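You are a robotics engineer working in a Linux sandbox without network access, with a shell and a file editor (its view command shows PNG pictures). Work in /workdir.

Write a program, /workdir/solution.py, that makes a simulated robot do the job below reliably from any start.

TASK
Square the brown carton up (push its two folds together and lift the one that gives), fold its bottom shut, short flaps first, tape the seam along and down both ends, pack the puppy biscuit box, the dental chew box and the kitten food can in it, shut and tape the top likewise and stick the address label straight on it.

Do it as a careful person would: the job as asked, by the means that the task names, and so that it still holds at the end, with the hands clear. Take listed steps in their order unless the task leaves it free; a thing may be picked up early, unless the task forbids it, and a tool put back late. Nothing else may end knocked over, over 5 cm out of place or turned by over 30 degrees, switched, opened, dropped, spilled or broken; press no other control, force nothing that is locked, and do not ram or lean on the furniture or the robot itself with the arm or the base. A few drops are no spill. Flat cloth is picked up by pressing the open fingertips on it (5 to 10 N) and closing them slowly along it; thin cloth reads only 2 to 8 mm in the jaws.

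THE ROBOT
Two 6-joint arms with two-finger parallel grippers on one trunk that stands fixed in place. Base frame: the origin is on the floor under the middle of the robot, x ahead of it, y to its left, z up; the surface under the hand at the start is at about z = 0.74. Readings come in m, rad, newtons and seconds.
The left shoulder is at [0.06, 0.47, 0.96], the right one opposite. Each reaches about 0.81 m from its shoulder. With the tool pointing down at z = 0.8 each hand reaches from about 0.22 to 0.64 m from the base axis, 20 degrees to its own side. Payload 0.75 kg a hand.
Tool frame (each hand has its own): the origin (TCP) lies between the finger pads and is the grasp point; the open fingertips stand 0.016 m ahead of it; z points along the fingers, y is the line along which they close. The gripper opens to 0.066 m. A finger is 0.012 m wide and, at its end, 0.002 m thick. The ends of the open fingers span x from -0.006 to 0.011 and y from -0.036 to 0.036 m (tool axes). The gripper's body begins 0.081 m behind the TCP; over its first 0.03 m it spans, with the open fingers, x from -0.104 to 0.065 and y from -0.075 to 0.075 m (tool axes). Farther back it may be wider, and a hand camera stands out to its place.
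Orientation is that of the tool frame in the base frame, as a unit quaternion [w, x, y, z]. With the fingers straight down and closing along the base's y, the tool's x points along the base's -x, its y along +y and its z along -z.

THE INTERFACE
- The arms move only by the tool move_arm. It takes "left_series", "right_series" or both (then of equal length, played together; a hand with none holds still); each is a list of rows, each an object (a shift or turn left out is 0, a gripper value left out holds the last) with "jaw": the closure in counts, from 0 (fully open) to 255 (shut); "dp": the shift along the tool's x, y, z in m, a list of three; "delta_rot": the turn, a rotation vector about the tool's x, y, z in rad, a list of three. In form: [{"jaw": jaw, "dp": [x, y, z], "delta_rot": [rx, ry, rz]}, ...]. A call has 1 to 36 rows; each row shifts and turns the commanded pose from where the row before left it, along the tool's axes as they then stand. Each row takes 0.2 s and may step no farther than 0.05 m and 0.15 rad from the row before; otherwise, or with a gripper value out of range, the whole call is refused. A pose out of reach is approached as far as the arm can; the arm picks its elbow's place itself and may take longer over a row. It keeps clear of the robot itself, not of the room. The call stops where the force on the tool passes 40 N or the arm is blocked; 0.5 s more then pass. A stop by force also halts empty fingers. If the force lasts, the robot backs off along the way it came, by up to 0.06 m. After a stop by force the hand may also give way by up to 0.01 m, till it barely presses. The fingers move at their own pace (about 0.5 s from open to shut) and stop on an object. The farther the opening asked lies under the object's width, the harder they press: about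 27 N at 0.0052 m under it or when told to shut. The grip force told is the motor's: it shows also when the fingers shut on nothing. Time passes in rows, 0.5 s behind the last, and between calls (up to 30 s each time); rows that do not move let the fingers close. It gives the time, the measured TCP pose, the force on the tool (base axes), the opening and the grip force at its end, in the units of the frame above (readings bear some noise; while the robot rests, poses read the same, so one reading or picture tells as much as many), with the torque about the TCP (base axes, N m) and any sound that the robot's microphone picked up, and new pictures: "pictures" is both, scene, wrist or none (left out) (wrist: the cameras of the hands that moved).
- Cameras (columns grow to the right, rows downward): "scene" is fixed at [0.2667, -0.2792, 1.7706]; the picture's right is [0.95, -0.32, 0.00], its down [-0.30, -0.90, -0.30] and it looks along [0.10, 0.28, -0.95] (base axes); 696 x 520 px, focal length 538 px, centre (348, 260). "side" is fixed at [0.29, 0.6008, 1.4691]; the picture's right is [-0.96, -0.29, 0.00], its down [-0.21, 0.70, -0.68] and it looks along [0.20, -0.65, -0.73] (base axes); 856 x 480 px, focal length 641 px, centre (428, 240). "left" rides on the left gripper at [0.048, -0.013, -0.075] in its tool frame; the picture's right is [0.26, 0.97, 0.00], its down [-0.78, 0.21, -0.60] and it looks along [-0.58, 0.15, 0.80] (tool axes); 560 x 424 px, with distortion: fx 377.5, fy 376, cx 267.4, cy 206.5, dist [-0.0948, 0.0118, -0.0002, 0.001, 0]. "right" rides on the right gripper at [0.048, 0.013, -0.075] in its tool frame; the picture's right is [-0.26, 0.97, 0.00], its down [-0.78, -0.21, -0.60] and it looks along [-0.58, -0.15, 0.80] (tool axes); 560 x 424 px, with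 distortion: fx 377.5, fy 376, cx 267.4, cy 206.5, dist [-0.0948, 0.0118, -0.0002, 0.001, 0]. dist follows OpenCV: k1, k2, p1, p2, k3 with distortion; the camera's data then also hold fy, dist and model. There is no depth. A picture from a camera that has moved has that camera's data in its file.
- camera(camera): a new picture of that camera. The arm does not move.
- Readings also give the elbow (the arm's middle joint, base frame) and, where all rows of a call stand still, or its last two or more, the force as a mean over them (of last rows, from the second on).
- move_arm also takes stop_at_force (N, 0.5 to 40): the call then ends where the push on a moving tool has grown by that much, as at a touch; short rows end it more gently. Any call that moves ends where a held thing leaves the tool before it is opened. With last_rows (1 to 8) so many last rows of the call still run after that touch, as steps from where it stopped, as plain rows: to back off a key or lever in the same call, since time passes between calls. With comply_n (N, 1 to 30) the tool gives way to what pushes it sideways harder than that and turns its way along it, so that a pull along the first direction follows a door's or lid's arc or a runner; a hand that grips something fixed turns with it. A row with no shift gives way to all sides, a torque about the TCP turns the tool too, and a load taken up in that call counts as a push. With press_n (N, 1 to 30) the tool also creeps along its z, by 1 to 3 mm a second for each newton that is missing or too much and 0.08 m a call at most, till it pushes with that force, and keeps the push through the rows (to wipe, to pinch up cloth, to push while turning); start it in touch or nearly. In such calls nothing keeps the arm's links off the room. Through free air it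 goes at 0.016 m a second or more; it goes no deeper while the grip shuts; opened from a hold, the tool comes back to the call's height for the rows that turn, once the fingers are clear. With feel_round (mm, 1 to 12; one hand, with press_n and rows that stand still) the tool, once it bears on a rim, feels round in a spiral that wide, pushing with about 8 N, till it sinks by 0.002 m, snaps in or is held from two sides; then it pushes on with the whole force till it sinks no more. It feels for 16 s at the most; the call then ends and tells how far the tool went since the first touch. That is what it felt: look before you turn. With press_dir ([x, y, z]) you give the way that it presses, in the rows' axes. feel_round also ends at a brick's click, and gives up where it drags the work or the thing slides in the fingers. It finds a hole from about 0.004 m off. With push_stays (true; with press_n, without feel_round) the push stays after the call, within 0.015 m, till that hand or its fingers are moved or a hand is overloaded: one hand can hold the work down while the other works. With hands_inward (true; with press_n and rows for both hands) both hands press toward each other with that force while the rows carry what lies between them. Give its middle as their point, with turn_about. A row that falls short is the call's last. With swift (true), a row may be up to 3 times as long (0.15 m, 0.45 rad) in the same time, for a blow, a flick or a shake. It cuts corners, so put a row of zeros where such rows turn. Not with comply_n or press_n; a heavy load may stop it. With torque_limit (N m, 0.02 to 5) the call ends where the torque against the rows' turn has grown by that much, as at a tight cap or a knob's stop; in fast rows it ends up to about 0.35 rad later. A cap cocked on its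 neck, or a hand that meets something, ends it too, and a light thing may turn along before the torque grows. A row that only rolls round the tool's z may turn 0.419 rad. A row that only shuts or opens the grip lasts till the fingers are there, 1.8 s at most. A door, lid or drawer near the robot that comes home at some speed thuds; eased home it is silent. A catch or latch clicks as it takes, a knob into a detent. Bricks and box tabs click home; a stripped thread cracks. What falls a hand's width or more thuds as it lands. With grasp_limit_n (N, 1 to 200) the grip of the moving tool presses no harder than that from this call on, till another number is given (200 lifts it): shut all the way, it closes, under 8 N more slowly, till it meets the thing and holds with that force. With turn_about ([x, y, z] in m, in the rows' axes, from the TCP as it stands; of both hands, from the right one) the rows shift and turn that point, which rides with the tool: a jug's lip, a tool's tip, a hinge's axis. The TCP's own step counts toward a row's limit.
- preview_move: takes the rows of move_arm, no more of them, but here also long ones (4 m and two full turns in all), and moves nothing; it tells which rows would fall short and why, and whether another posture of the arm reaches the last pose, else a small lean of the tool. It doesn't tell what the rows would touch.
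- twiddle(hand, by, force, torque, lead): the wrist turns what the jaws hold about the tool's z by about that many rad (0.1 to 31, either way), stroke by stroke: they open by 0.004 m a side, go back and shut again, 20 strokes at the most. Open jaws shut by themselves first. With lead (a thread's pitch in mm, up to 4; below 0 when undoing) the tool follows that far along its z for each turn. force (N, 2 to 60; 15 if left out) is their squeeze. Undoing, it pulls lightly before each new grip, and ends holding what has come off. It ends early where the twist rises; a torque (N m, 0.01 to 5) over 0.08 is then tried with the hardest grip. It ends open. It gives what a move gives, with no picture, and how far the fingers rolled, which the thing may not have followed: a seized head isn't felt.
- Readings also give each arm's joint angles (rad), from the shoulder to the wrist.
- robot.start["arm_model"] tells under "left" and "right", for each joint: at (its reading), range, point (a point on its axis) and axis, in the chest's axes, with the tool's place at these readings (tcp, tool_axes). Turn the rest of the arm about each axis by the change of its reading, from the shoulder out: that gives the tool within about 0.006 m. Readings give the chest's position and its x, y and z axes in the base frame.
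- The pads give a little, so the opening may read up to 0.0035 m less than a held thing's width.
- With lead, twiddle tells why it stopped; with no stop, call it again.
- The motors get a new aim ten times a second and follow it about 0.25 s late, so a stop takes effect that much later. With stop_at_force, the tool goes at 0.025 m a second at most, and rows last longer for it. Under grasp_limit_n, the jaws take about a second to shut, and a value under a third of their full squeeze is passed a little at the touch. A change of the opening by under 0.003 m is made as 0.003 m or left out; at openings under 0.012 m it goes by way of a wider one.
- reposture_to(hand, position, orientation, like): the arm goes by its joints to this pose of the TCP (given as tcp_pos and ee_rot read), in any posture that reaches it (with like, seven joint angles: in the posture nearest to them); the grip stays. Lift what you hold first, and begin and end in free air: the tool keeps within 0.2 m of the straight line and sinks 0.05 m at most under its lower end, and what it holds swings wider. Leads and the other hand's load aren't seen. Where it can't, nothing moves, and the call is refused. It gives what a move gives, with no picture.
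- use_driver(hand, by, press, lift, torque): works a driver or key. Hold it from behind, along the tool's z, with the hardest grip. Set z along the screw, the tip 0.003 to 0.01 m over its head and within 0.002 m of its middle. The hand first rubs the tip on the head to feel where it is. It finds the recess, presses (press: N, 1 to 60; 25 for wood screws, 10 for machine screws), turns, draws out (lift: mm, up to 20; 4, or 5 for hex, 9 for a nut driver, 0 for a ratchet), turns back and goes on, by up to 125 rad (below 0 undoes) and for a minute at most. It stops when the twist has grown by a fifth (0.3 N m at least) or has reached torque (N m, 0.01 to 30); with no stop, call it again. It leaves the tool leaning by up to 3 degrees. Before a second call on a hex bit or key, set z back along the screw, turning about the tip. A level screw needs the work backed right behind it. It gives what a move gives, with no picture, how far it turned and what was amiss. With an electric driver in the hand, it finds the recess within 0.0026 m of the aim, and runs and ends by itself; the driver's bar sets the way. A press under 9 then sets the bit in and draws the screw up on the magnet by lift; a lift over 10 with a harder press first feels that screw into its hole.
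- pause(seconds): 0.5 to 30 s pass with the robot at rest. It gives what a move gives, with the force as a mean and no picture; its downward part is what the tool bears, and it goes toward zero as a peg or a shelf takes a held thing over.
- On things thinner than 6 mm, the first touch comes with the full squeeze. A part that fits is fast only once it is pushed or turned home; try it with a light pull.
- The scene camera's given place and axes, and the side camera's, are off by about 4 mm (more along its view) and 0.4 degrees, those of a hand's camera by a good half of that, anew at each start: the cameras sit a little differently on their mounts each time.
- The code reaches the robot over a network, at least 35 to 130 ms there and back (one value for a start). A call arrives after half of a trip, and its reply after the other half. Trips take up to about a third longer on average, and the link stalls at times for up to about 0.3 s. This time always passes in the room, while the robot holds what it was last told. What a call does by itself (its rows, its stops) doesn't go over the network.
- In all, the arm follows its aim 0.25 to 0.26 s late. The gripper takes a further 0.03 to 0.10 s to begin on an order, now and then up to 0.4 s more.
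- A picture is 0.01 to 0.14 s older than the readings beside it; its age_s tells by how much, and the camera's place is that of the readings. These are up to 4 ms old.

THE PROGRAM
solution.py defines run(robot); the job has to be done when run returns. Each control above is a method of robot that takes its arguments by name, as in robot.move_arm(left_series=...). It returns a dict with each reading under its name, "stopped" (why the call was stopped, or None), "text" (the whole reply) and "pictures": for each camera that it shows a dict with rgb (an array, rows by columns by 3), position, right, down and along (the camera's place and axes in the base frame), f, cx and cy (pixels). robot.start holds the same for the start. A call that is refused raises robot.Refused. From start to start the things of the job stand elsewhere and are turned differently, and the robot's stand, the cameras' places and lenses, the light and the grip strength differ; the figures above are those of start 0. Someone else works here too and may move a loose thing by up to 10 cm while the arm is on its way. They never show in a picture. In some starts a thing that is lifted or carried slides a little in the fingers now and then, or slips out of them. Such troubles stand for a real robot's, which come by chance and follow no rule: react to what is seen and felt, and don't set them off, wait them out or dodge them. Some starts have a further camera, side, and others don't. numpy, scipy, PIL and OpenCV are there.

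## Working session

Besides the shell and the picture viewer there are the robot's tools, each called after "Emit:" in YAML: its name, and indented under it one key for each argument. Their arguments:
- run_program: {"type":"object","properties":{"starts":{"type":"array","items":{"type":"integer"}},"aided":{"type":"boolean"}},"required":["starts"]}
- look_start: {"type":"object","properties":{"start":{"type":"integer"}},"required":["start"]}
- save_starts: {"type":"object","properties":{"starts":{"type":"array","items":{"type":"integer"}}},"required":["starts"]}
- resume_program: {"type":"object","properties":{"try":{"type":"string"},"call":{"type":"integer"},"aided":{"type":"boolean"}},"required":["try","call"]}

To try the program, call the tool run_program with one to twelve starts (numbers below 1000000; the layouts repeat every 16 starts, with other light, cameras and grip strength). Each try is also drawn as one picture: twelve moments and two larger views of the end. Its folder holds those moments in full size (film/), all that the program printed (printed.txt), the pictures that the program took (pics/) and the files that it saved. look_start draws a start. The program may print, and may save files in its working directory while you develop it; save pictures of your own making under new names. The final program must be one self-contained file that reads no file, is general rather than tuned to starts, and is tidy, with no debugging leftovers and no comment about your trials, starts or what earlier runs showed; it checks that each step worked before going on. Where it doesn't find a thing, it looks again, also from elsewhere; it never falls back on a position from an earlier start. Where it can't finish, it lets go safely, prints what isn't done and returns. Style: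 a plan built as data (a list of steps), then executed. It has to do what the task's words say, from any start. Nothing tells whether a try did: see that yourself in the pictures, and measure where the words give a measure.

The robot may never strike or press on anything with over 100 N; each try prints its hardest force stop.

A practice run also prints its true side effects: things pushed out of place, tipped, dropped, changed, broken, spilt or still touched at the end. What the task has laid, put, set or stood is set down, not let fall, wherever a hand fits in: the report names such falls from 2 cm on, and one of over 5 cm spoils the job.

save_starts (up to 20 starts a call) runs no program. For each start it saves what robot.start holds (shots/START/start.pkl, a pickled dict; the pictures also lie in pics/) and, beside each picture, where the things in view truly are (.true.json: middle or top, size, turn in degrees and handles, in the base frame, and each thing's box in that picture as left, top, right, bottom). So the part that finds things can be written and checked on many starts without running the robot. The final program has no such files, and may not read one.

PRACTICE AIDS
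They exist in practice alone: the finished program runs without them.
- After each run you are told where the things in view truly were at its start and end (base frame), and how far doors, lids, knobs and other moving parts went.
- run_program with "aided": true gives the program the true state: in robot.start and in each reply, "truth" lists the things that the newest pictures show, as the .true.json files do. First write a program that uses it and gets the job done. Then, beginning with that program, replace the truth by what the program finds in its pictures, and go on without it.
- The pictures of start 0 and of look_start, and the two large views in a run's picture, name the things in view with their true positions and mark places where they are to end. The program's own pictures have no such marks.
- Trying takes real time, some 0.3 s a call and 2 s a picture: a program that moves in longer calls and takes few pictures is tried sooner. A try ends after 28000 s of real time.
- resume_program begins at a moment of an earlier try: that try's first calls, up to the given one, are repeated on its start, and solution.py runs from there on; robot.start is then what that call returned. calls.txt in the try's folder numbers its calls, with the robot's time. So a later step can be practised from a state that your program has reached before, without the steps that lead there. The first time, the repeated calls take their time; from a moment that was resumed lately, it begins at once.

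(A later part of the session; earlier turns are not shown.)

View /workdir/v/sc0.png

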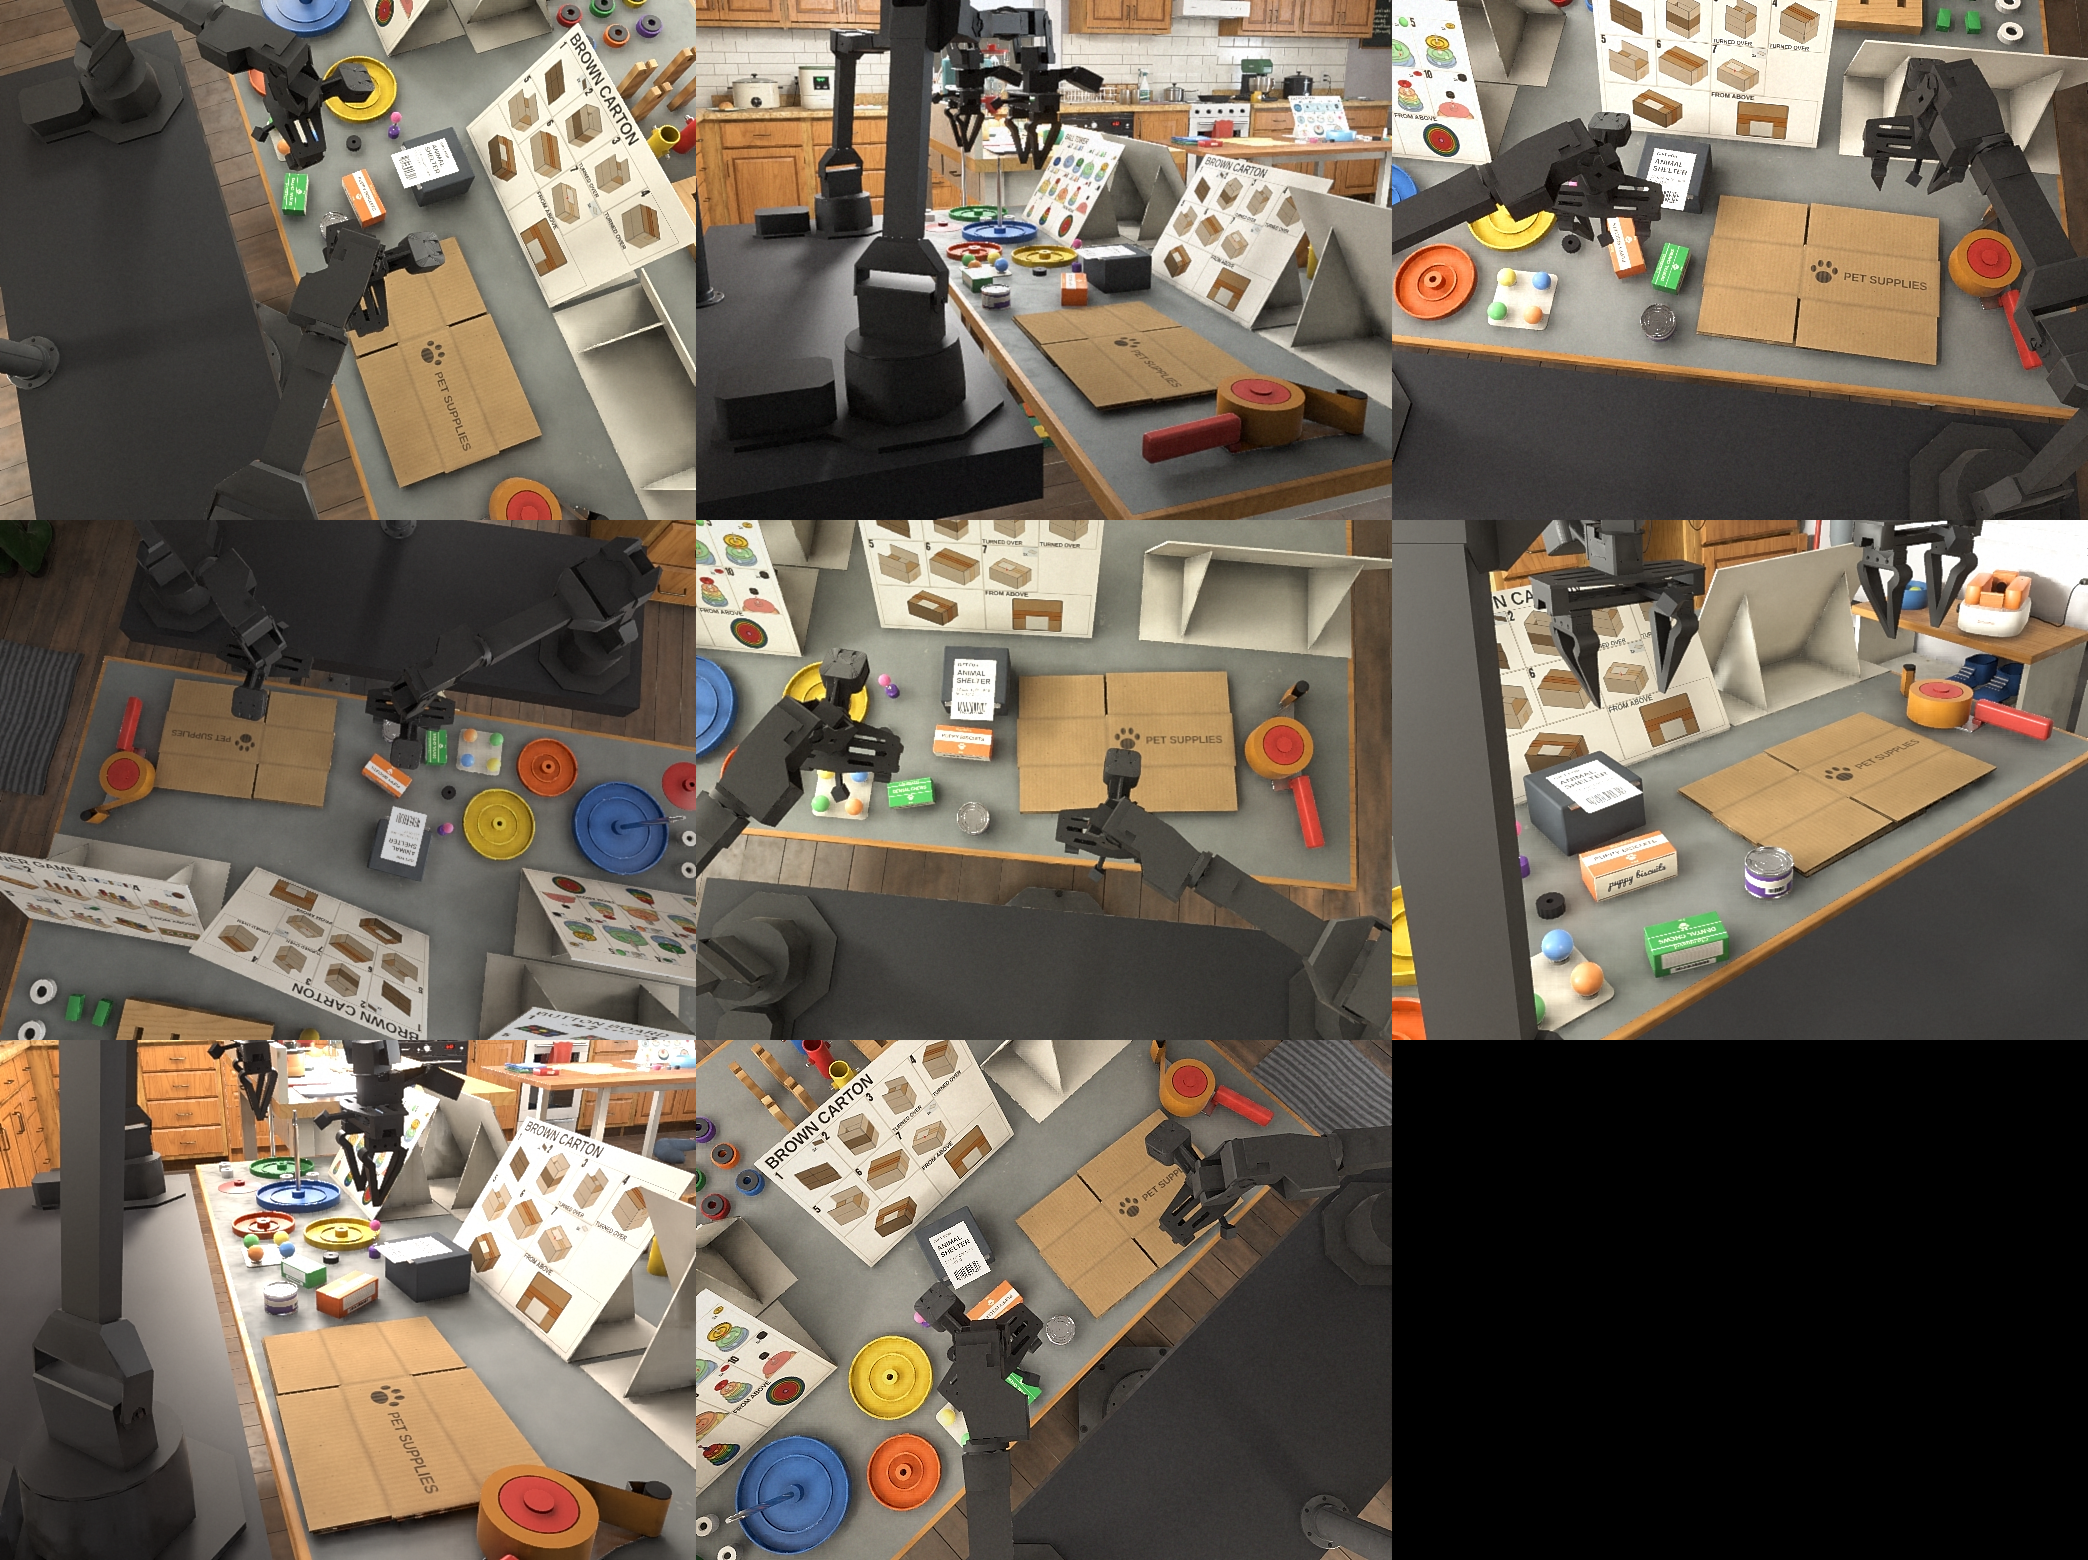

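View /workdir/v/sc1.png

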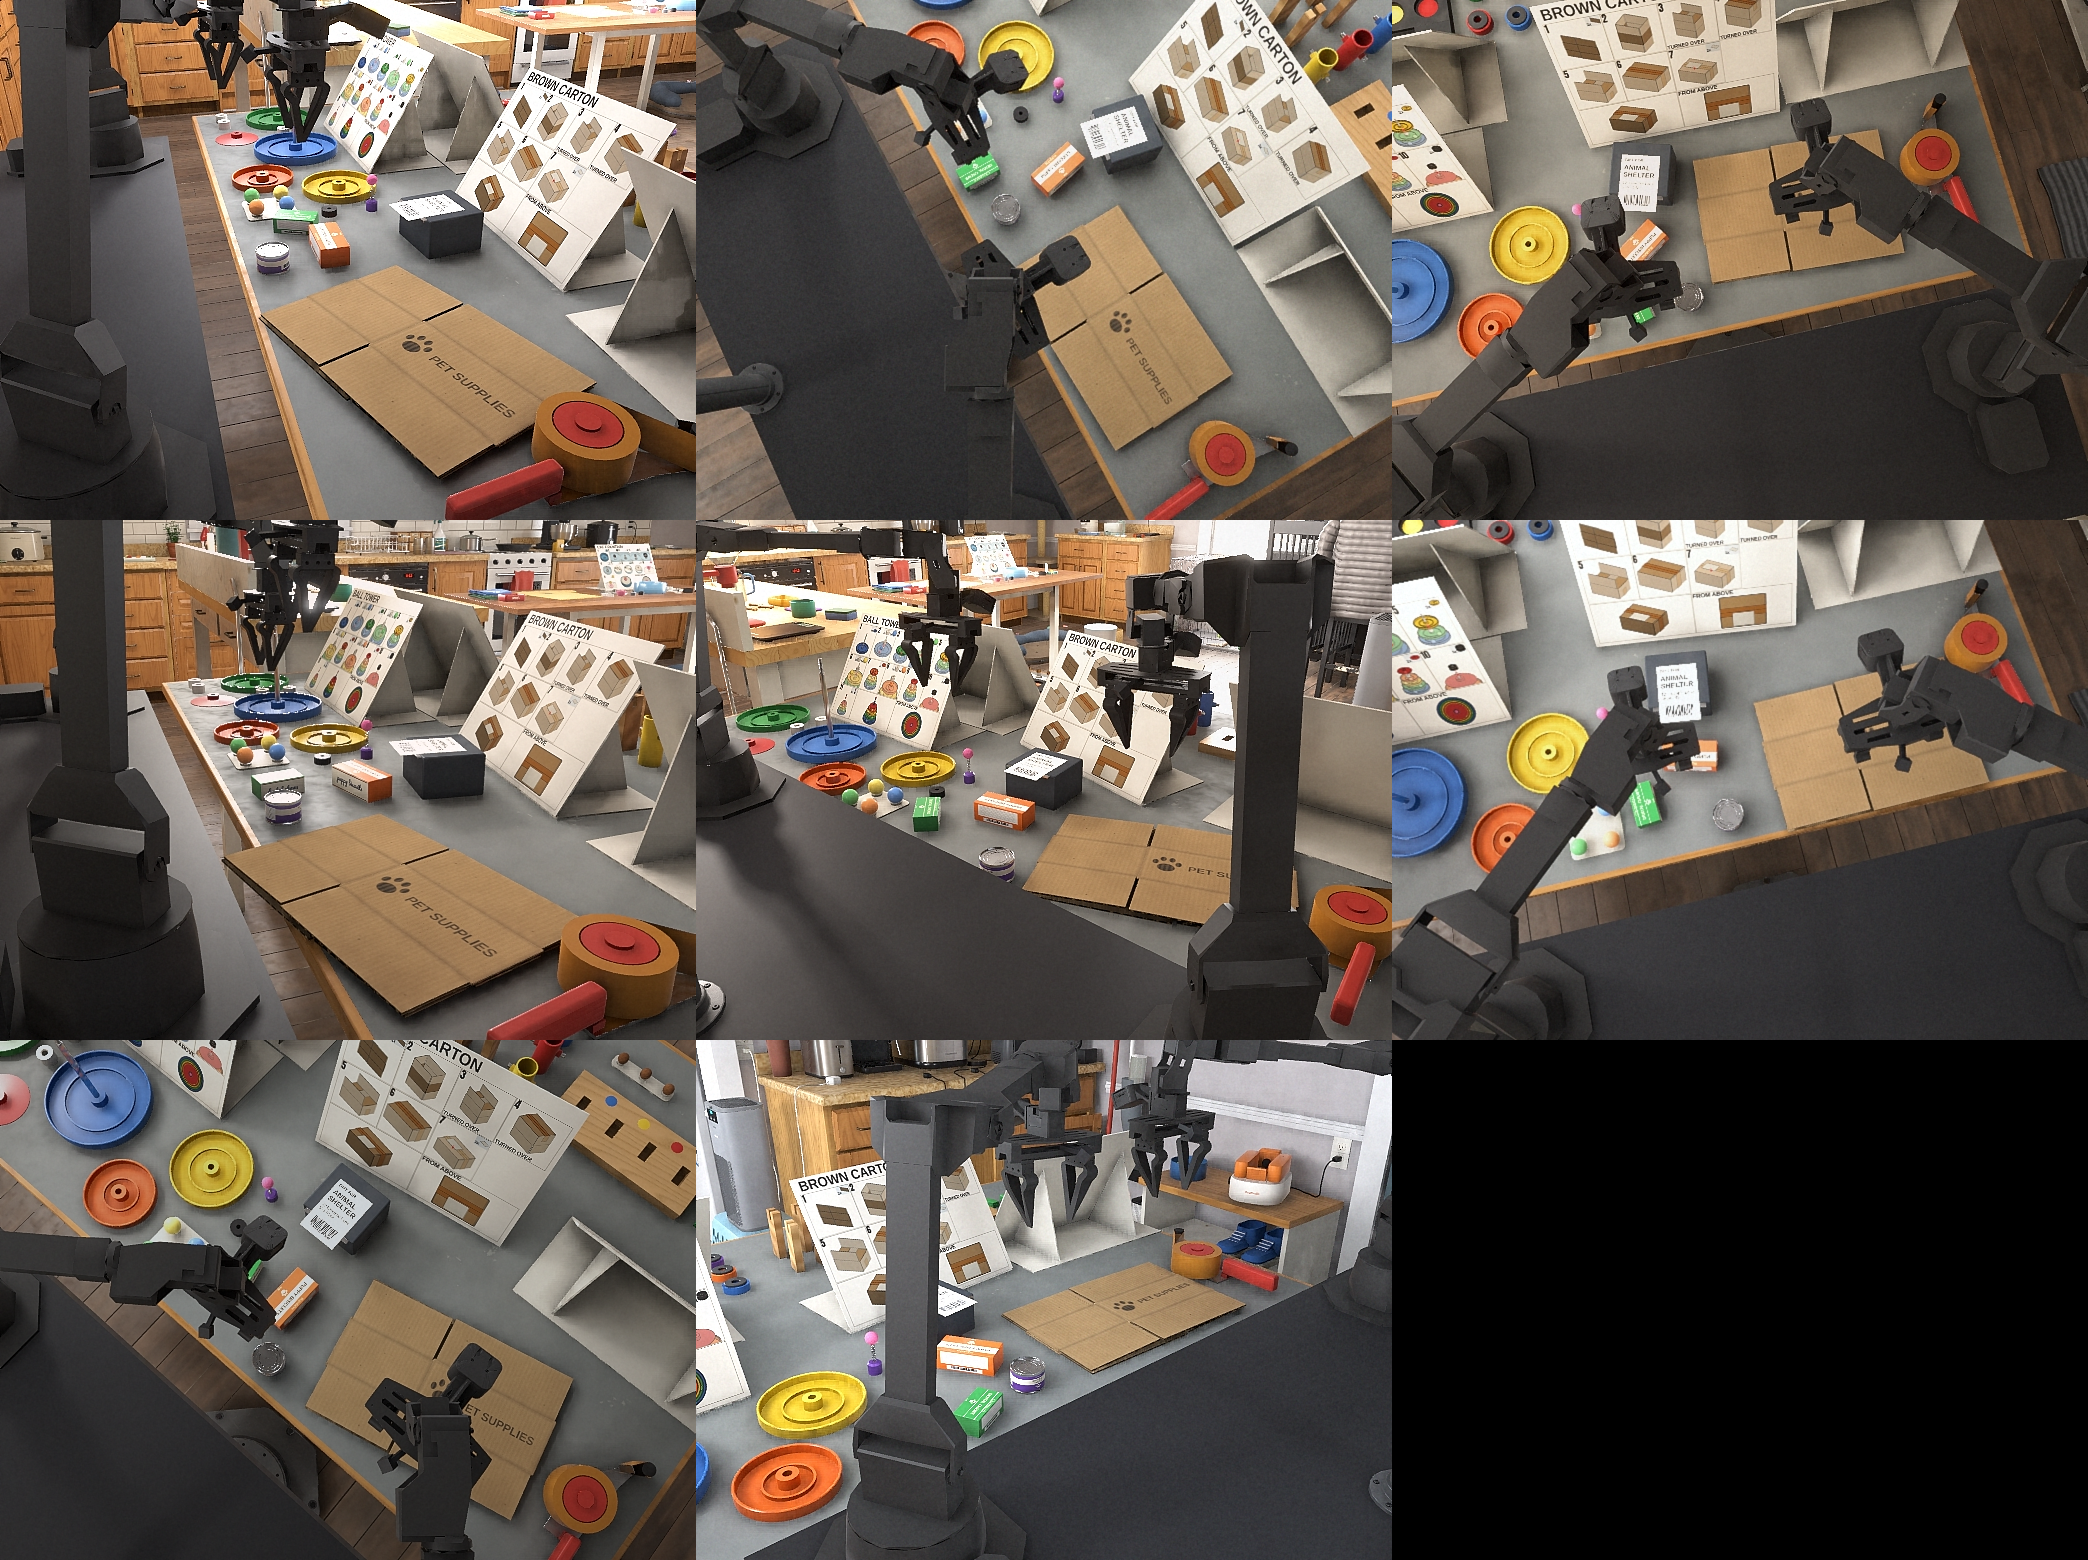

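```bash
cd /workdir; python3 -c "
import json,glob,pickle
names={}
for s in range(16):
    for c in ['scene','side','left','right']:
        try: d=json.load(open(f'shots/{s}/pics/000_{c}.true.json'))
        except: continue
        for t in d['things']: names.setdefault(t['name'],{})[s]=t
for n,v in names.items():
    print(n, sorted(v))
    if 'carton' in n or 'tape' in n:
        for s in (0,1,5):
            if s in v: print('     ',s,{k:x for k,x in v[s].items() if k not in('name','box')}); break
for s in range(16):
    import os
    d=pickle.load(open(f'shots/{s}/start.pkl','rb'))
    print(s, list(d['pictures']), d['left_tcp_pos'], d['right_tcp_pos'], d['chest position'], d['arm_model']['left']['point'][1], d['arm_model']['right']['point'][1], d['pictures'].get('side',{}).get('position'))
"
python3 -c "
from PIL import Image
im=Image.open('/workdir/shots/9/pics/000_scene.png').crop((420,0,696,240)).resize((1104,960),Image.LANCZOS).rotate(35,expand=False); im.save('/workdir/v/card.png')
"
```

```text
brown carton [0, 1, 2, 3, 4, 5, 6, 7, 8, 9, 10, 11, 12, 13, 14, 15]
      0 {'centre': [0.46, -0.113, 0.742], 'size': [0.24, 0.101, 0.004], 'yaw': -90.0, 'tilt': 0, 'foot_top_z': [0.74, 0.743]}
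puppy biscuit box [0, 1, 2, 3, 4, 5, 6, 7, 8, 9, 10, 11, 12, 13, 14, 15]
brown carton inside [0, 1, 2, 3, 4, 5, 6, 7, 8, 9, 10, 11, 12, 13, 14, 15]
      0 {'top': [0.415, -0.113, 0.828], 'size': [0.228, 0.158], 'yaw': -90.0}
dental chew box [0, 1, 2, 3, 4, 5, 6, 7, 8, 9, 10, 11, 12, 13, 14, 15]
kitten food can [0, 1, 2, 3, 4, 5, 6, 7, 8, 9, 10, 11, 12, 13, 14, 15]
address label [0, 1, 2, 3, 4, 5, 6, 7, 8, 9, 10, 11, 12, 13, 14, 15]
brown carton left bottom flap [0, 1, 2, 3, 4, 5, 6, 7, 8, 9, 10, 11, 12, 13, 14, 15]
      0 {'centre': [0.37, -0.077, 0.749], 'handles': [[0.335, -0.105, 0.75]], 'moves': 'turns', 'axis': [0.0, -1.0, 0.03], 'pivot': [0.413, -0.077, 0.749], 'now': 0.0, 'shut_open': [90.0, 0.0]}
brown carton front bottom flap [0, 1, 3, 4, 5, 6, 7, 8, 9, 10, 11, 12, 13, 14, 15]
      0 {'centre': [0.366, -0.113, 0.742], 'handles': [[0.331, -0.074, 0.742]], 'moves': 'turns', 'axis': [0.0, 1.0, 0.0], 'pivot': [0.409, -0.113, 0.742], 'now': 0.0, 'shut_open': [90.0, 0.0]}
brown carton left wall [0, 1, 2, 3, 4, 6, 7, 8, 9, 10, 11, 12, 14, 15]
      0 {'centre': [0.46, -0.077, 0.749], 'moves': 'turns', 'axis': [-1.0, 0.0, 0.0], 'pivot': [0.46, -0.162, 0.75], 'now': 2.0, 'shut_open': [90.0, 0.0]}
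orange ball [0, 1, 2, 3, 4, 5, 7, 8, 9, 10, 11, 13, 14, 15]
brown carton back bottom flap [0, 1, 2, 4, 6, 7, 8, 10, 12, 14, 15]
      0 {'centre': [0.366, -0.282, 0.752], 'handles': [[0.331, -0.321, 0.752]], 'moves': 'turns', 'axis': [0.0, -1.0, 0.0], 'pivot': [0.409, -0.282, 0.752], 'now': 0.0, 'shut_open': [90.0, 0.0]}
blue ball [0, 1, 2, 3, 4, 5, 7, 8, 9, 10, 11, 12, 13, 14, 15]
brown carton back wall [0, 1, 2, 4, 6, 8, 10, 12, 14]
      0 {'centre': [0.46, -0.282, 0.752], 'moves': 'turns', 'axis': [-1.0, 0.0, 0.0], 'pivot': [0.46, -0.402, 0.75], 'now': 178.0, 'shut_open': [90.0, 0.0]}
brown carton left top flap [0, 1, 6, 8, 10, 11, 12]
      0 {'centre': [0.55, -0.077, 0.749], 'handles': [[0.585, -0.077, 0.749]], 'moves': 'turns', 'axis': [0.0, 1.0, -0.03], 'pivot': [0.507, -0.077, 0.749], 'now': 0.0, 'shut_open': [90.0, 0.0]}
brown carton front top flap [0, 6, 8, 10, 12]
      0 {'centre': [0.554, -0.113, 0.742], 'handles': [[0.589, -0.113, 0.742]], 'moves': 'turns', 'axis': [0.0, -1.0, 0.0], 'pivot': [0.511, -0.113, 0.742], 'now': 0.0, 'shut_open': [90.0, 0.0]}
thumb nut [0, 2, 3, 4, 5, 7, 9, 11, 13, 14, 15]
brown carton right bottom flap [1, 6, 8, 12]
      1 {'centre': [0.37, -0.318, 0.745], 'handles': [[0.335, -0.29, 0.744]], 'moves': 'turns', 'axis': [0.0, 1.0, -0.03], 'pivot': [0.413, -0.318, 0.745], 'now': -0.0, 'shut_open': [90.0, 0.0]}
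brown carton right wall [1, 6]
      1 {'centre': [0.46, -0.318, 0.745], 'moves': 'turns', 'axis': [-1.0, 0.0, 0.0], 'pivot': [0.46, -0.233, 0.743], 'now': 2.0, 'shut_open': [90.0, 0.0]}
brown carton back top flap [2, 6, 10, 12]
pompom teaser [2, 3, 5, 9, 13]
label feeder [2, 3, 5, 13]
ball stand [3, 5, 7, 9, 11, 13, 14, 15]
yellow ball [3, 4, 5, 7, 9, 11, 13, 15]
green ball [4, 5, 7, 9, 11, 13, 14, 15]
0 ['scene', 'right', 'left', 'side'] [0.3262, 0.1368, 1.0324] [0.3364, -0.1038, 1.0103] [0.0, 0.0, 0.96] [0.06, 0.47, 0.0] [0.06, -0.47, 0.0] [0.29   0.6008 1.4691]
1 ['scene', 'right', 'left', 'side'] [0.2667, 0.1141, 1.0667] [0.3207, -0.148, 1.0634] [0.0001, 0.0, 0.96] [0.06, 0.47, 0.0] [0.06, -0.47, 0.0] [0.228  0.6451 1.4348]
2 ['scene', 'right', 'left', 'side'] [0.3445, 0.0753, 0.9893] [0.4556, -0.316, 1.0106] [0.0, 0.0, 0.9602] [0.06, 0.47, 0.0] [0.06, -0.47, 0.0] [-0.7306  1.3829  1.9805]
3 ['scene', 'right', 'left', 'side'] [0.3448, 0.0751, 0.9781] [0.314, -0.1612, 1.0367] [-0.0, -0.0001, 0.9598] [0.06, 0.47, 0.0] [0.06, -0.47, 0.0] [0.3628 0.976  1.5727]
4 ['scene', 'right', 'left', 'side'] [0.348, 0.3044, 1.0581] [0.2835, -0.0452, 0.9491] [0.0001, -0.0001, 0.96] [0.06, 0.47, 0.0] [0.06, -0.47, 0.0] [ 0.9057 -0.2906  1.6045]
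5 ['scene', 'right', 'left', 'side'] [0.3665, 0.2008, 1.0348] [0.2766, -0.0828, 1.0583] [0.0001, -0.0002, 0.9601] [0.06, 0.47, 0.0] [0.06, -0.47, 0.0] [ 0.0866 -0.626   1.5505]
6 ['scene', 'right', 'left', 'side'] [0.2758, 0.0879, 1.0727] [0.3742, -0.1845, 1.011] [-0.0001, -0.0, 0.96] [0.06, 0.47, 0.0] [0.06, -0.47, 0.0] [0.8408 0.3812 1.4033]
7 ['scene', 'right', 'left', 'side'] [0.3617, 0.2099, 1.0407] [0.3208, -0.1485, 1.0313] [-0.0001, 0.0, 0.96] [0.06, 0.47, 0.0] [0.06, -0.47, 0.0] [ 0.2898 -0.7504  1.5158]
8 ['scene', 'right', 'left', 'side'] [0.2649, 0.1168, 1.0687] [0.3256, -0.1371, 1.0594] [0.0001, -0.0, 0.96] [0.06, 0.47, 0.0] [0.06, -0.47, 0.0] [0.1397 0.6777 1.3592]
9 ['scene', 'right', 'left', 'side'] [0.3167, 0.1579, 1.0395] [0.2646, -0.1173, 1.0693] [-0.0002, 0.0, 0.96] [0.06, 0.47, 0.0] [0.06, -0.47, 0.0] [ 0.0992 -0.8209  1.3529]
10 ['scene', 'right', 'left', 'side'] [0.2768, 0.0845, 1.0739] [0.3631, -0.2059, 1.0324] [-0.0, -0.0001, 0.96] [0.06, 0.47, 0.0] [0.06, -0.47, 0.0] [ 0.8816 -0.1603  1.6   ]
11 ['scene', 'right', 'left', 'side'] [0.3354, 0.1117, 0.9805] [0.3153, -0.1605, 1.08] [0.0001, 0.0001, 0.9601] [0.06, 0.47, 0.0] [0.06, -0.47, 0.0] [1.1166 0.1846 1.506 ]
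12 ['scene', 'right', 'left', 'side'] [0.3145, 0.1616, 1.0385] [0.3729, -0.1871, 1.0017] [-0.0001, -0.0001, 0.96] [0.06, 0.47, 0.0] [0.06, -0.47, 0.0] [0.3283 0.7325 1.4883]
13 ['scene', 'right', 'left', 'side'] [0.3778, 0.1782, 0.9819] [0.3191, -0.1508, 1.0445] [-0.0002, -0.0001, 0.9599] [0.06, 0.47, 0.0] [0.06, -0.47, 0.0] [-0.4624  1.0451  1.7667]
14 ['scene', 'right', 'left', 'side'] [0.3378, 0.1031, 0.9721] [0.3629, -0.2073, 1.0452] [0.0, 0.0002, 0.96] [0.06, 0.47, 0.0] [0.06, -0.47, 0.0] [ 0.1332 -0.7488  1.5035]
15 ['scene', 'right', 'left', 'side'] [0.2643, 0.119, 1.0712] [0.2677, -0.1081, 1.07] [0.0001, -0.0, 0.9599] [0.06, 0.47, 0.0] [0.06, -0.47, 0.0] [ 0.2134 -0.5555  1.6394]
```

View /workdir/v/card.png

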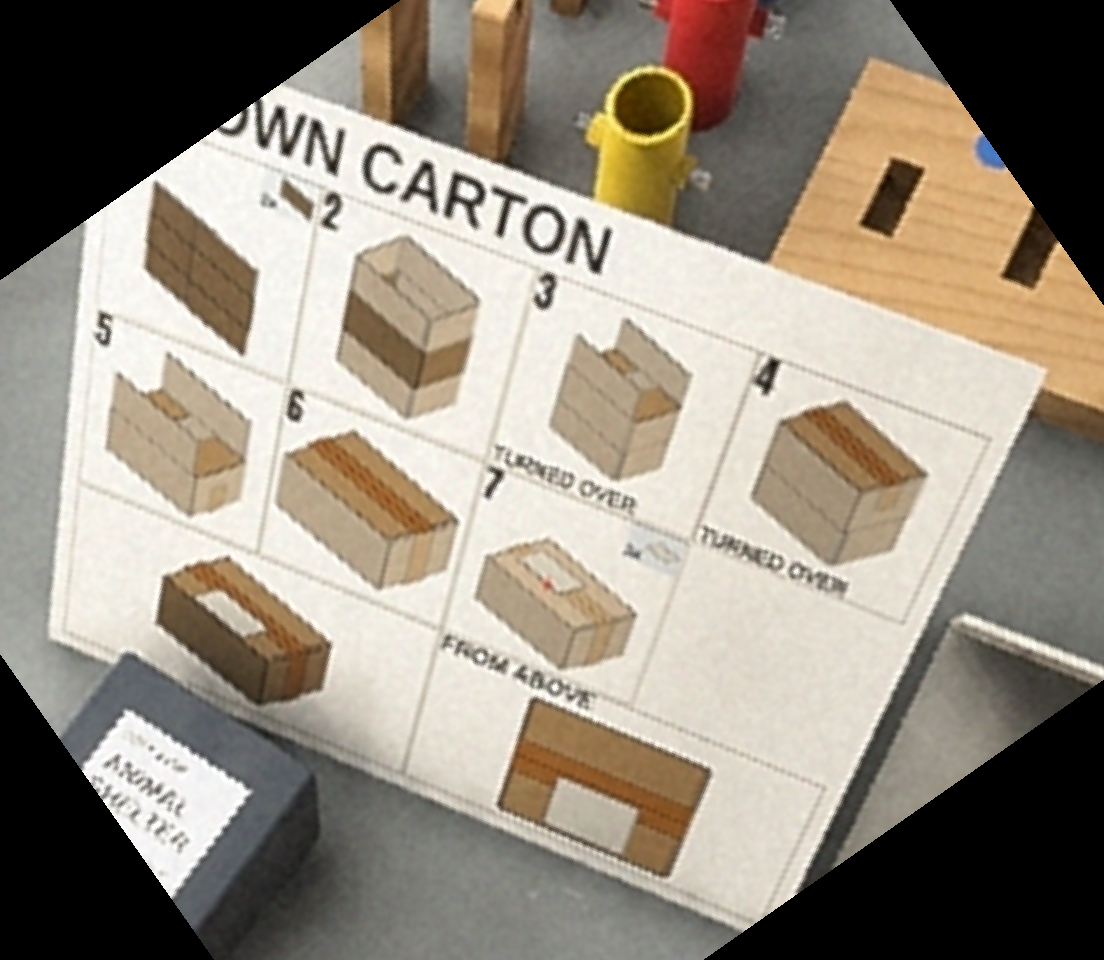

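```bash
mkdir -p /workdir/src /workdir/exp; cd /workdir; cat > src/a_base.py <<'EOF'
import math
import numpy as np
import cv2
from scipy.spatial.transform import Rotation
from scipy.optimize import least_squares

X, Y, Z = np.eye(3)
HANDS = ("left", "right")
rad, deg = np.radians, np.degrees


def vec(*a):
    return np.array(a, float)


def unit(v):
    v = np.asarray(v, float)
    return v / np.linalg.norm(v)


def rot(v):
    """Rotation matrix of a rotation vector."""
    return cv2.Rodrigues(np.asarray(v, float))[0]


def rotvec(R):
    return Rotation.from_matrix(R).as_rotvec()


def from_quat(q):
    return Rotation.from_quat([q[1], q[2], q[3], q[0]]).as_matrix()


def to_quat(R):
    x, y, z, w = Rotation.from_matrix(R).as_quat()
    return [float(w), float(x), float(y), float(z)]


def pose(p=(0, 0, 0), R=None):
    T = np.eye(4)
    T[:3, 3] = p
    if R is not None:
        T[:3, :3] = R
    return T


def inv(T):
    return pose(-T[:3, :3].T @ T[:3, 3], T[:3, :3].T)


def apply(T, pts):
    return np.asarray(pts, float) @ T[:3, :3].T + T[:3, 3]


def aim(z, y=None, x=None):
    """Tool axes with the fingers along z and the tool's y (or x) as near as may be to the one given."""
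    z = unit(z)
    if y is not None:
        x = unit(np.cross(y, z))
    else:
        x = unit(np.asarray(x, float) - z * np.dot(x, z))
    return np.column_stack([x, np.cross(z, x), z])


def between(A, B, s):
    return pose(A[:3, 3] + s * (B[:3, 3] - A[:3, 3]), A[:3, :3] @ rot(s * rotvec(A[:3, :3].T @ B[:3, :3])))


def gap(A, B):
    return np.linalg.norm(B[:3, 3] - A[:3, 3]), np.linalg.norm(rotvec(A[:3, :3].T @ B[:3, :3]))


def wrap(a, period=2 * math.pi):
    return (a + period / 2) % period - period / 2
EOF
cat > exp/e1.py <<'EOF'
def run(robot):
    r = robot.start
    def P(r,h): return pose(r[h+'_tcp_pos'], from_quat(r[h+'_ee_rot']))
    cmd = {h:P(r,h) for h in HANDS}
    def go(h,T,**k):
        d,a = gap(cmd[h],T); n=int(max(d/0.03,a/0.1))+1
        rows=[]; prev=cmd[h]
        for i in range(1,n+1):
            N=between(cmd[h],T,i/n); D=inv(prev)@N; prev=N
            rows.append({'dp':D[:3,3].tolist(),'delta_rot':rotvec(D[:3,:3]).tolist()})
        r=robot.move_arm(**{h+'_series':rows},**k); cmd[h]=T
        M=P(r,h); print(h,'t',r['time'],'err',np.round(M[:3,3]-T[:3,3],4),np.round(deg(rotvec(M[:3,:3]@T[:3,:3].T)),2),r['stopped'],r[h+'_wrist_force'])
        return r
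    down=aim(-Z,y=Y)
    r=go('right',pose([0.45,-0.50,1.0],down),pictures='both'); print(r['text']); print([k for k in r]); print(r.get('truth'))
    for i in range(4): r=go('right',cmd['right'])
    for i in range(3): r=go('right',pose(cmd['right'][:3,3]-[0,0,0.03],down))
    r=go('right',pose([0.50,-0.52,0.90],down),pictures='wrist'); print(r.get('truth'))
    r=go('right',pose([0.36,-0.52,0.90],down),pictures='wrist')
    r=go('right',pose([0.55,-0.40,0.86],aim([0,-0.5,-1],x=Y)),pictures='wrist')
    r=go('left',pose([0.47,0.147,0.86],aim([1,0,-0.6],y=Y)),pictures='wrist')
    r=go('left',pose([0.47,0.147,0.83],aim([1,0,-0.2],y=Y)),pictures='both')
EOF
cat src/a_base.py exp/e1.py > solution.py
```

```text
(no output)
```

Emit:
run_program:
  starts: [0]
  aided: true

```text
start 0: the program ran to its end; ended at 21 s after 13 calls; force stops 0; side effects: none; picture: runs/002_start0/film.png
truly, at the start (base frame, m): brown carton middle [0.46, -0.113, 0.742], turned -90.0 degrees; puppy biscuit box middle [0.445, 0.137, 0.759], turned -86.0 degrees; brown carton inside top [0.415, -0.113, 0.828], turned -90.0 degrees; dental chew box middle [0.316, 0.192, 0.756], turned 68.0 degrees; kitten food can middle [0.369, 0.095, 0.759], turned -88.0 degrees; address label middle [0.575, 0.147, 0.815], turned -90.0 degrees; brown carton left bottom flap middle [0.37, -0.077, 0.749], turned to 0.0 degrees (shut 90.0, open 0.0); brown carton front bottom flap middle [0.366, -0.113, 0.742], turned to 0.0 degrees (shut 90.0, open 0.0); brown carton left wall middle [0.46, -0.077, 0.749], turned to 2.0 degrees (shut 90.0, open 0.0); orange ball middle [0.327, 0.301, 0.762], turned -90.0 degrees; brown carton back bottom flap middle [0.366, -0.282, 0.752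], turned to 0.0 degrees (shut 90.0, open 0.0); blue ball middle [0.389, 0.301, 0.762], turned -90.0 degrees; brown carton back wall middle [0.46, -0.282, 0.752], turned to 178.0 degrees (shut 90.0, open 0.0); brown carton left top flap middle [0.55, -0.077, 0.749], turned to 0.0 degrees (shut 90.0, open 0.0); brown carton front top flap middle [0.554, -0.113, 0.742], turned to 0.0 degrees (shut 90.0, open 0.0); thumb nut middle [0.47, 0.27, 0.747], turned -90.0 degrees
truly, at the end (base frame, m): brown carton middle [0.46, -0.113, 0.742], turned -90.0 degrees; puppy biscuit box middle [0.445, 0.137, 0.759], turned -86.0 degrees; brown carton inside top [0.415, -0.113, 0.828], turned -90.0 degrees; dental chew box middle [0.316, 0.192, 0.756], turned 68.0 degrees; kitten food can middle [0.369, 0.095, 0.759], turned -88.0 degrees; address label middle [0.575, 0.147, 0.815], turned -90.0 degrees; label feeder middle [0.601, 0.147, 0.777], turned -90.0 degrees; thumb nut middle [0.47, 0.27, 0.747], turned -90.0 degrees; red tape gun middle [0.474, -0.515, 0.769], turned 5.0 degrees; pompom teaser middle [0.56, 0.267, 0.778], turned -90.0 degrees; brown carton back top flap middle [0.554, -0.282, 0.752], turned to 0.0 degrees (shut 90.0, open 0.0); brown carton back wall middle [0.46, -0.282, 0.752], turned to 178.0 degrees (shut 90.0, open 0.0); blue ball middle [0.389, 0.301, 0.762], turned -90.0 degrees; orange ball middle [0.327, 0.301, 0.762], turned -90.0 degrees; ball stand middle [0.358, 0.332, 0.744], turned -90.0 degrees; yellow ball middle [0.389, 0.363, 0.762], turned -90.0 degrees
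truly, parts that move: brown carton left bottom flap turns from 90 (shut) to 0 (open) degrees: 0 at the start, 0 to 0 on the way, 0 at the end; brown carton front bottom flap turns from 90 (shut) to 0 (open) degrees: 0 at the start, 0 to 0 on the way, 0 at the end; brown carton left wall turns from 90 (shut) to 0 (open) degrees: 2 at the start, 2 to 2 on the way, 2 at the end; brown carton back bottom flap turns from 90 (shut) to 0 (open) degrees: 0 at the start, 0 to 0 on the way, 0 at the end; brown carton back wall turns from 90 (shut) to 0 (open) degrees: 178 at the start, 178 to 178 on the way, 178 at the end; brown carton left top flap turns from 90 (shut) to 0 (open) degrees: 0 at the start, 0 to 0 on the way, 0 at the end; brown carton front top flap turns from 90 (shut) to 0 (open) degrees: 0 at the start, 0 to 0 on the way, 0 at the end; brown carton right wall turns from 90 (shut) to 0 (open) degrees: 2 at the start, 2 to 2 on the way, 2 at the end
0.045, 0.032], 'yaw': 68.0, 'tilt': 0, 'foot_top_z': [0.74, 0.772]}, {'name': 'kitten food can', 'centre': [0.369, 0.095, 0.759], 'size': [0.056, 0.056, 0.038], 'yaw': -88.0, 'tilt': 0, 'foot_top_z': [0.74, 0.778]}, {'name': 'address label', 'centre': [0.575, 0.147, 0.815], 'size': [0.076, 0.114, 0.0], 'yaw': -90.0, 'tilt': 0, 'foot_top_z': [0.814, 0.816]}, {'name': 'red tape gun', 'centre': [0.474, -0.515, 0.769], 'size': [0.307, 0.125, 0.058], 'yaw': 5.0, 'tilt': 0, 'foot_top_z': [0.74, 0.798], 'handles': [[0.382, -0.541, 0.769]]}, {'name': 'brown carton right wall', 'centre': [0.46, -0.318, 0.745], 'moves': 'turns', 'axis': [-1.0, 0.0, 0.0], 'pivot': [0.46, -0.233, 0.743], 'now': 2.0, 'shut_open': [90.0, 0.0]}, {'name': 'brown carton right top flap', 'centre': [0.55, -0.318, 0.745], 'handles': [[0.585, -0.318, 0.745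]], 'moves': 'turns', 'axis': [0.0, -1.0, 0.03], 'pivot': [0.507, -0.318, 0.745], 'now': -0.0, 'shut_open': [90.0, 0.0]}, {'name': 'brown carton back wall', 'centre': [0.46, -0.282, 0.752], 'moves': 'turns', 'axis': [-1.0, 0.0, 0.0], 'pivot': [0.46, -0.402, 0.75], 'now': 178.0, 'shut_open': [90.0, 0.0]}, {'name': 'brown carton back top flap', 'centre': [0.554, -0.282, 0.752], 'handles': [[0.589, -0.283, 0.752]], 'moves': 'turns', 'axis': [0.0, 1.0, 0.0], 'pivot': [0.511, -0.282, 0.752], 'now': 0.0, 'shut_open': [90.0, 0.0]}, {'name': 'brown carton back bottom flap', 'centre': [0.366, -0.282, 0.752], 'handles': [[0.331, -0.321, 0.752]], 'moves': 'turns', 'axis': [0.0, -1.0, 0.0], 'pivot': [0.409, -0.282, 0.752], 'now': 0.0, 'shut_open': [90.0, 0.0]}, {'name': 'orange ball', 'centre': [0.327, 0.301, 0.762], 'size': [0.032, 0.032, 0.032], 'yaw': -90.0, 'tilt': 0, 'foot_top_z': [0.746, 0.778]}, {'name': 'blue ball', 'centre': [0.389, 0.301, 0.762], 'size': [0.032, 0.032, 0.032], 'yaw': -90.0, 'tilt': 0, 'foot_top_z': [0.746, 0.778]}, {'name': 'spinner game leaflet', 'centre': [0.811, -0.414, 0.873], 'size': [0.42, 0.193, 0.265], 'yaw': 90.0, 'tilt': 0, 'foot_top_z': [0.74, 1.005]}, {'name': 'thumb nut', 'centre': [0.47, 0.27, 0.747], 'size': [0.032, 0.032, 0.014], 'yaw': -90.0, 'tilt': 0, 'foot_top_z': [0.74, 0.754]}]
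right t 12.6 err [ 0.0021  0.0044 -0.0064] [1.26 0.46 0.  ] None [3.0, -0.2, -0.1]
right t 16.6 err [-0.0037  0.0006 -0.0024] [1.16 0.59 0.03] None [-3.8, -2.6, 0.3]
left t 19.4 err [ 0.     -0.0053  0.0061] [-0.87  0.06 -0.1 ] None [0.0, -1.1, 0.7]
left t 20.8 err [ 0.0021 -0.0007  0.0038] [-0.47  0.14  0.21] None [-0.2, 0.9, 1.4]
```

```bash
cd /workdir/runs/002_start0; ls . pics film; cut -c1-400 printed.txt | head -50; cat calls.txt | cut -c1-200
```

```text
.:
calls.txt
film
film.png
pics
printed.txt
solution.py

film:
00_0s.png
01_0s.png
02_3s.png
03_3s.png
04_9s.png
05_9s.png
06_17s.png
07_17s.png
08_21s.png
09_21s.png
10_21s.png
11_21s.png

pics:
000_left.json
000_left.png
000_right.json
000_right.png
000_scene.json
000_scene.png
000_side.json
000_side.png
001_right.json
001_right.png
001_scene.json
001_scene.png
010_right.json
010_right.png
011_right.json
011_right.png
012_right.json
012_right.png
014_left.json
014_left.png
015_left.json
015_left.png
015_scene.json
015_scene.png
right t 3.4 err [-0.0036  0.0028 -0.0037] [ 1.15  0.69 -0.23] None [-2.8, 0.3, -1.5]
time: 3.4
left_tcp_pos: [0.3259, 0.1375, 1.0327]
left_ee_rot: [-0.007, 0.003, 1.0, 0.01]
left_wrist_force: [-1.7, 2.2, -1.4]
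left_moment: [-0.04, 0.0, 0.01]
left_width: 0.066
left_finger_force: 0.1
left_joint angles: [0.897, 0.246, 0.0, 1.339, -0.002, 1.583, 0.89]
left_elbow: [0.142, 0.3681, 1.2361]
right_tcp_pos: [0.4464, -0.4972, 0.9963]
right_ee_rot: [-0.006, 0.002, 1.0, 0.01]
right_wrist_force: [-2.8, 0.3, -1.5]
right_moment: [-0.05, -0.04, -0.03]
right_width: 0.066
right_finger_force: 0.1
right_joint angles: [-0.08, 0.12, 0.0, 1.634, 0.019, 1.401, -0.08]
right_elbow: [0.1549, -0.478, 1.251]
right joints allow a turn about the tool's z of: [3.142, -2.967]
chest position: [0.0, 0.0, 0.96]
chest axes: [[1.0, 0.0, 0.0], [0.0, 1.0, 0.0], [0.0, 0.0, 1.0]]
['stopped', 'text', 'time', 'left_tcp_pos', 'left_ee_rot', 'left_wrist_force', 'left_moment', 'left_width', 'left_finger_force', 'left_joint angles', 'left_elbow', 'right_tcp_pos', 'right_ee_rot', 'right_wrist_force', 'right_moment', 'right_width', 'right_finger_force', 'right_joint angles', 'right_elbow', "right joints allow a turn about the tool's z of", 'chest position', 'chest axes', 'truth', 
[{'name': 'brown carton', 'centre': [0.46, -0.113, 0.742], 'size': [0.24, 0.101, 0.004], 'yaw': -90.0, 'tilt': 0, 'foot_top_z': [0.74, 0.743]}, {'name': 'puppy biscuit box', 'centre': [0.445, 0.137, 0.759], 'size': [0.105, 0.052, 0.038], 'yaw': -86.0, 'tilt': 0, 'foot_top_z': [0.74, 0.778]}, {'name': 'brown carton inside', 'top': [0.415, -0.113, 0.828], 'size': [0.228, 0.158], 'yaw': -90.0}, {'nam
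right t 4.2 err [-0.0028  0.0031 -0.0039] [ 1.26  0.69 -0.11] None [-4.0, 0.3, -0.8]
right t 5.1 err [-0.0027  0.0031 -0.0038] [ 1.26  0.69 -0.11] None [-2.8, 0.6, -0.5]
right t 5.9 err [-0.0026  0.003  -0.0037] [ 1.26  0.69 -0.11] None [-3.2, 0.8, -1.2]
right t 6.7 err [-0.0025  0.003  -0.0036] [ 1.26  0.69 -0.11] None [-3.6, 0.2, -0.4]
right t 7.8 err [0.0012 0.0026 0.0008] [ 1.15  0.   -0.23] None [0.1, -0.5, 2.0]
right t 8.8 err [0.001  0.0025 0.0016] [ 1.15  0.   -0.34] None [-0.1, 0.2, 1.5]
right t 9.8 err [0.0014 0.0028 0.0011] [ 1.15  0.   -0.46] None [0.5, -0.3, 1.6]
right t 10.9 err [-0.0039  0.0066 -0.0064] [ 1.26  0.69 -0.11] None [-3.9, 0.6, -0.3]
[{'name': 'brown carton', 'centre': [0.46, -0.113, 0.742], 'size': [0.24, 0.101, 0.004], 'yaw': -90.0, 'tilt': 0, 'foot_top_z': [0.74, 0.743]}, {'name': 'puppy biscuit box', 'centre': [0.445, 0.137, 0.759], 'size': [0.105, 0.052, 0.038], 'yaw': -86.0, 'tilt': 0, 'foot_top_z': [0.74, 0.778]}, {'name': 'brown carton inside', 'top': [0.415, -0.113, 0.828], 'size': [0.228, 0.158], 'yaw': -90.0}, {'nam
right t 12.6 err [ 0.0021  0.0044 -0.0064] [1.26 0.46 0.  ] None [3.0, -0.2, -0.1]
right t 16.6 err [-0.0037  0.0006 -0.0024] [1.16 0.59 0.03] None [-3.8, -2.6, 0.3]
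left t 19.4 err [ 0.     -0.0053  0.0061] [-0.87  0.06 -0.1 ] None [0.0, -1.1, 0.7]
left t 20.8 err [ 0.0021 -0.0007  0.0038] [-0.47  0.14  0.21] None [-0.2, 0.9, 1.4]
1 3.4 s move_arm
2 4.2 s move_arm
3 5.1 s move_arm
4 5.9 s move_arm
5 6.7 s move_arm
6 7.8 s move_arm
7 8.8 s move_arm
8 9.8 s move_arm
9 10.9 s move_arm
10 12.6 s move_arm
11 16.6 s move_arm
12 19.4 s move_arm
13 20.8 s move_arm
```

```bash
cd /workdir; cat > mont.py <<'EOF'
#!/usr/bin/env python3
"""mont.py out.png cols scale files... : labelled contact sheet"""
import sys,os
from PIL import Image, ImageDraw
out,cols,sc=sys.argv[1],int(sys.argv[2]),float(sys.argv[3]); fs=sys.argv[4:]
ims=[]
for f in fs:
    crop=None
    if '@' in f: f,c=f.split('@'); crop=tuple(map(int,c.split(',')))
    im=Image.open(f).convert('RGB')
    if crop: im=im.crop(crop)
    im=im.resize((int(im.width*sc),int(im.height*sc)),Image.LANCZOS)
    d=ImageDraw.Draw(im); d.rectangle((0,0,150,12),fill='black'); d.text((2,0),f.split('/')[-3][-9:]+' '+os.path.basename(f)[:-4] if f.count('/')>1 else os.path.basename(f),fill='yellow'); ims.append(im)
w=max(i.width for i in ims); h=max(i.height for i in ims); rows=(len(ims)+cols-1)//cols
W=Image.new('RGB',(w*cols,h*rows))
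for k,i in enumerate(ims): W.paste(i,((k%cols)*w,(k//cols)*h))
W.save(out)
EOF
chmod +x mont.py; P=runs/002_start0/pics; ./mont.py v/m.png 3 1 $P/001_right.png $P/010_right.png $P/011_right.png $P/012_right.png $P/014_left.png $P/015_left.png
```

```text
(no output)
```

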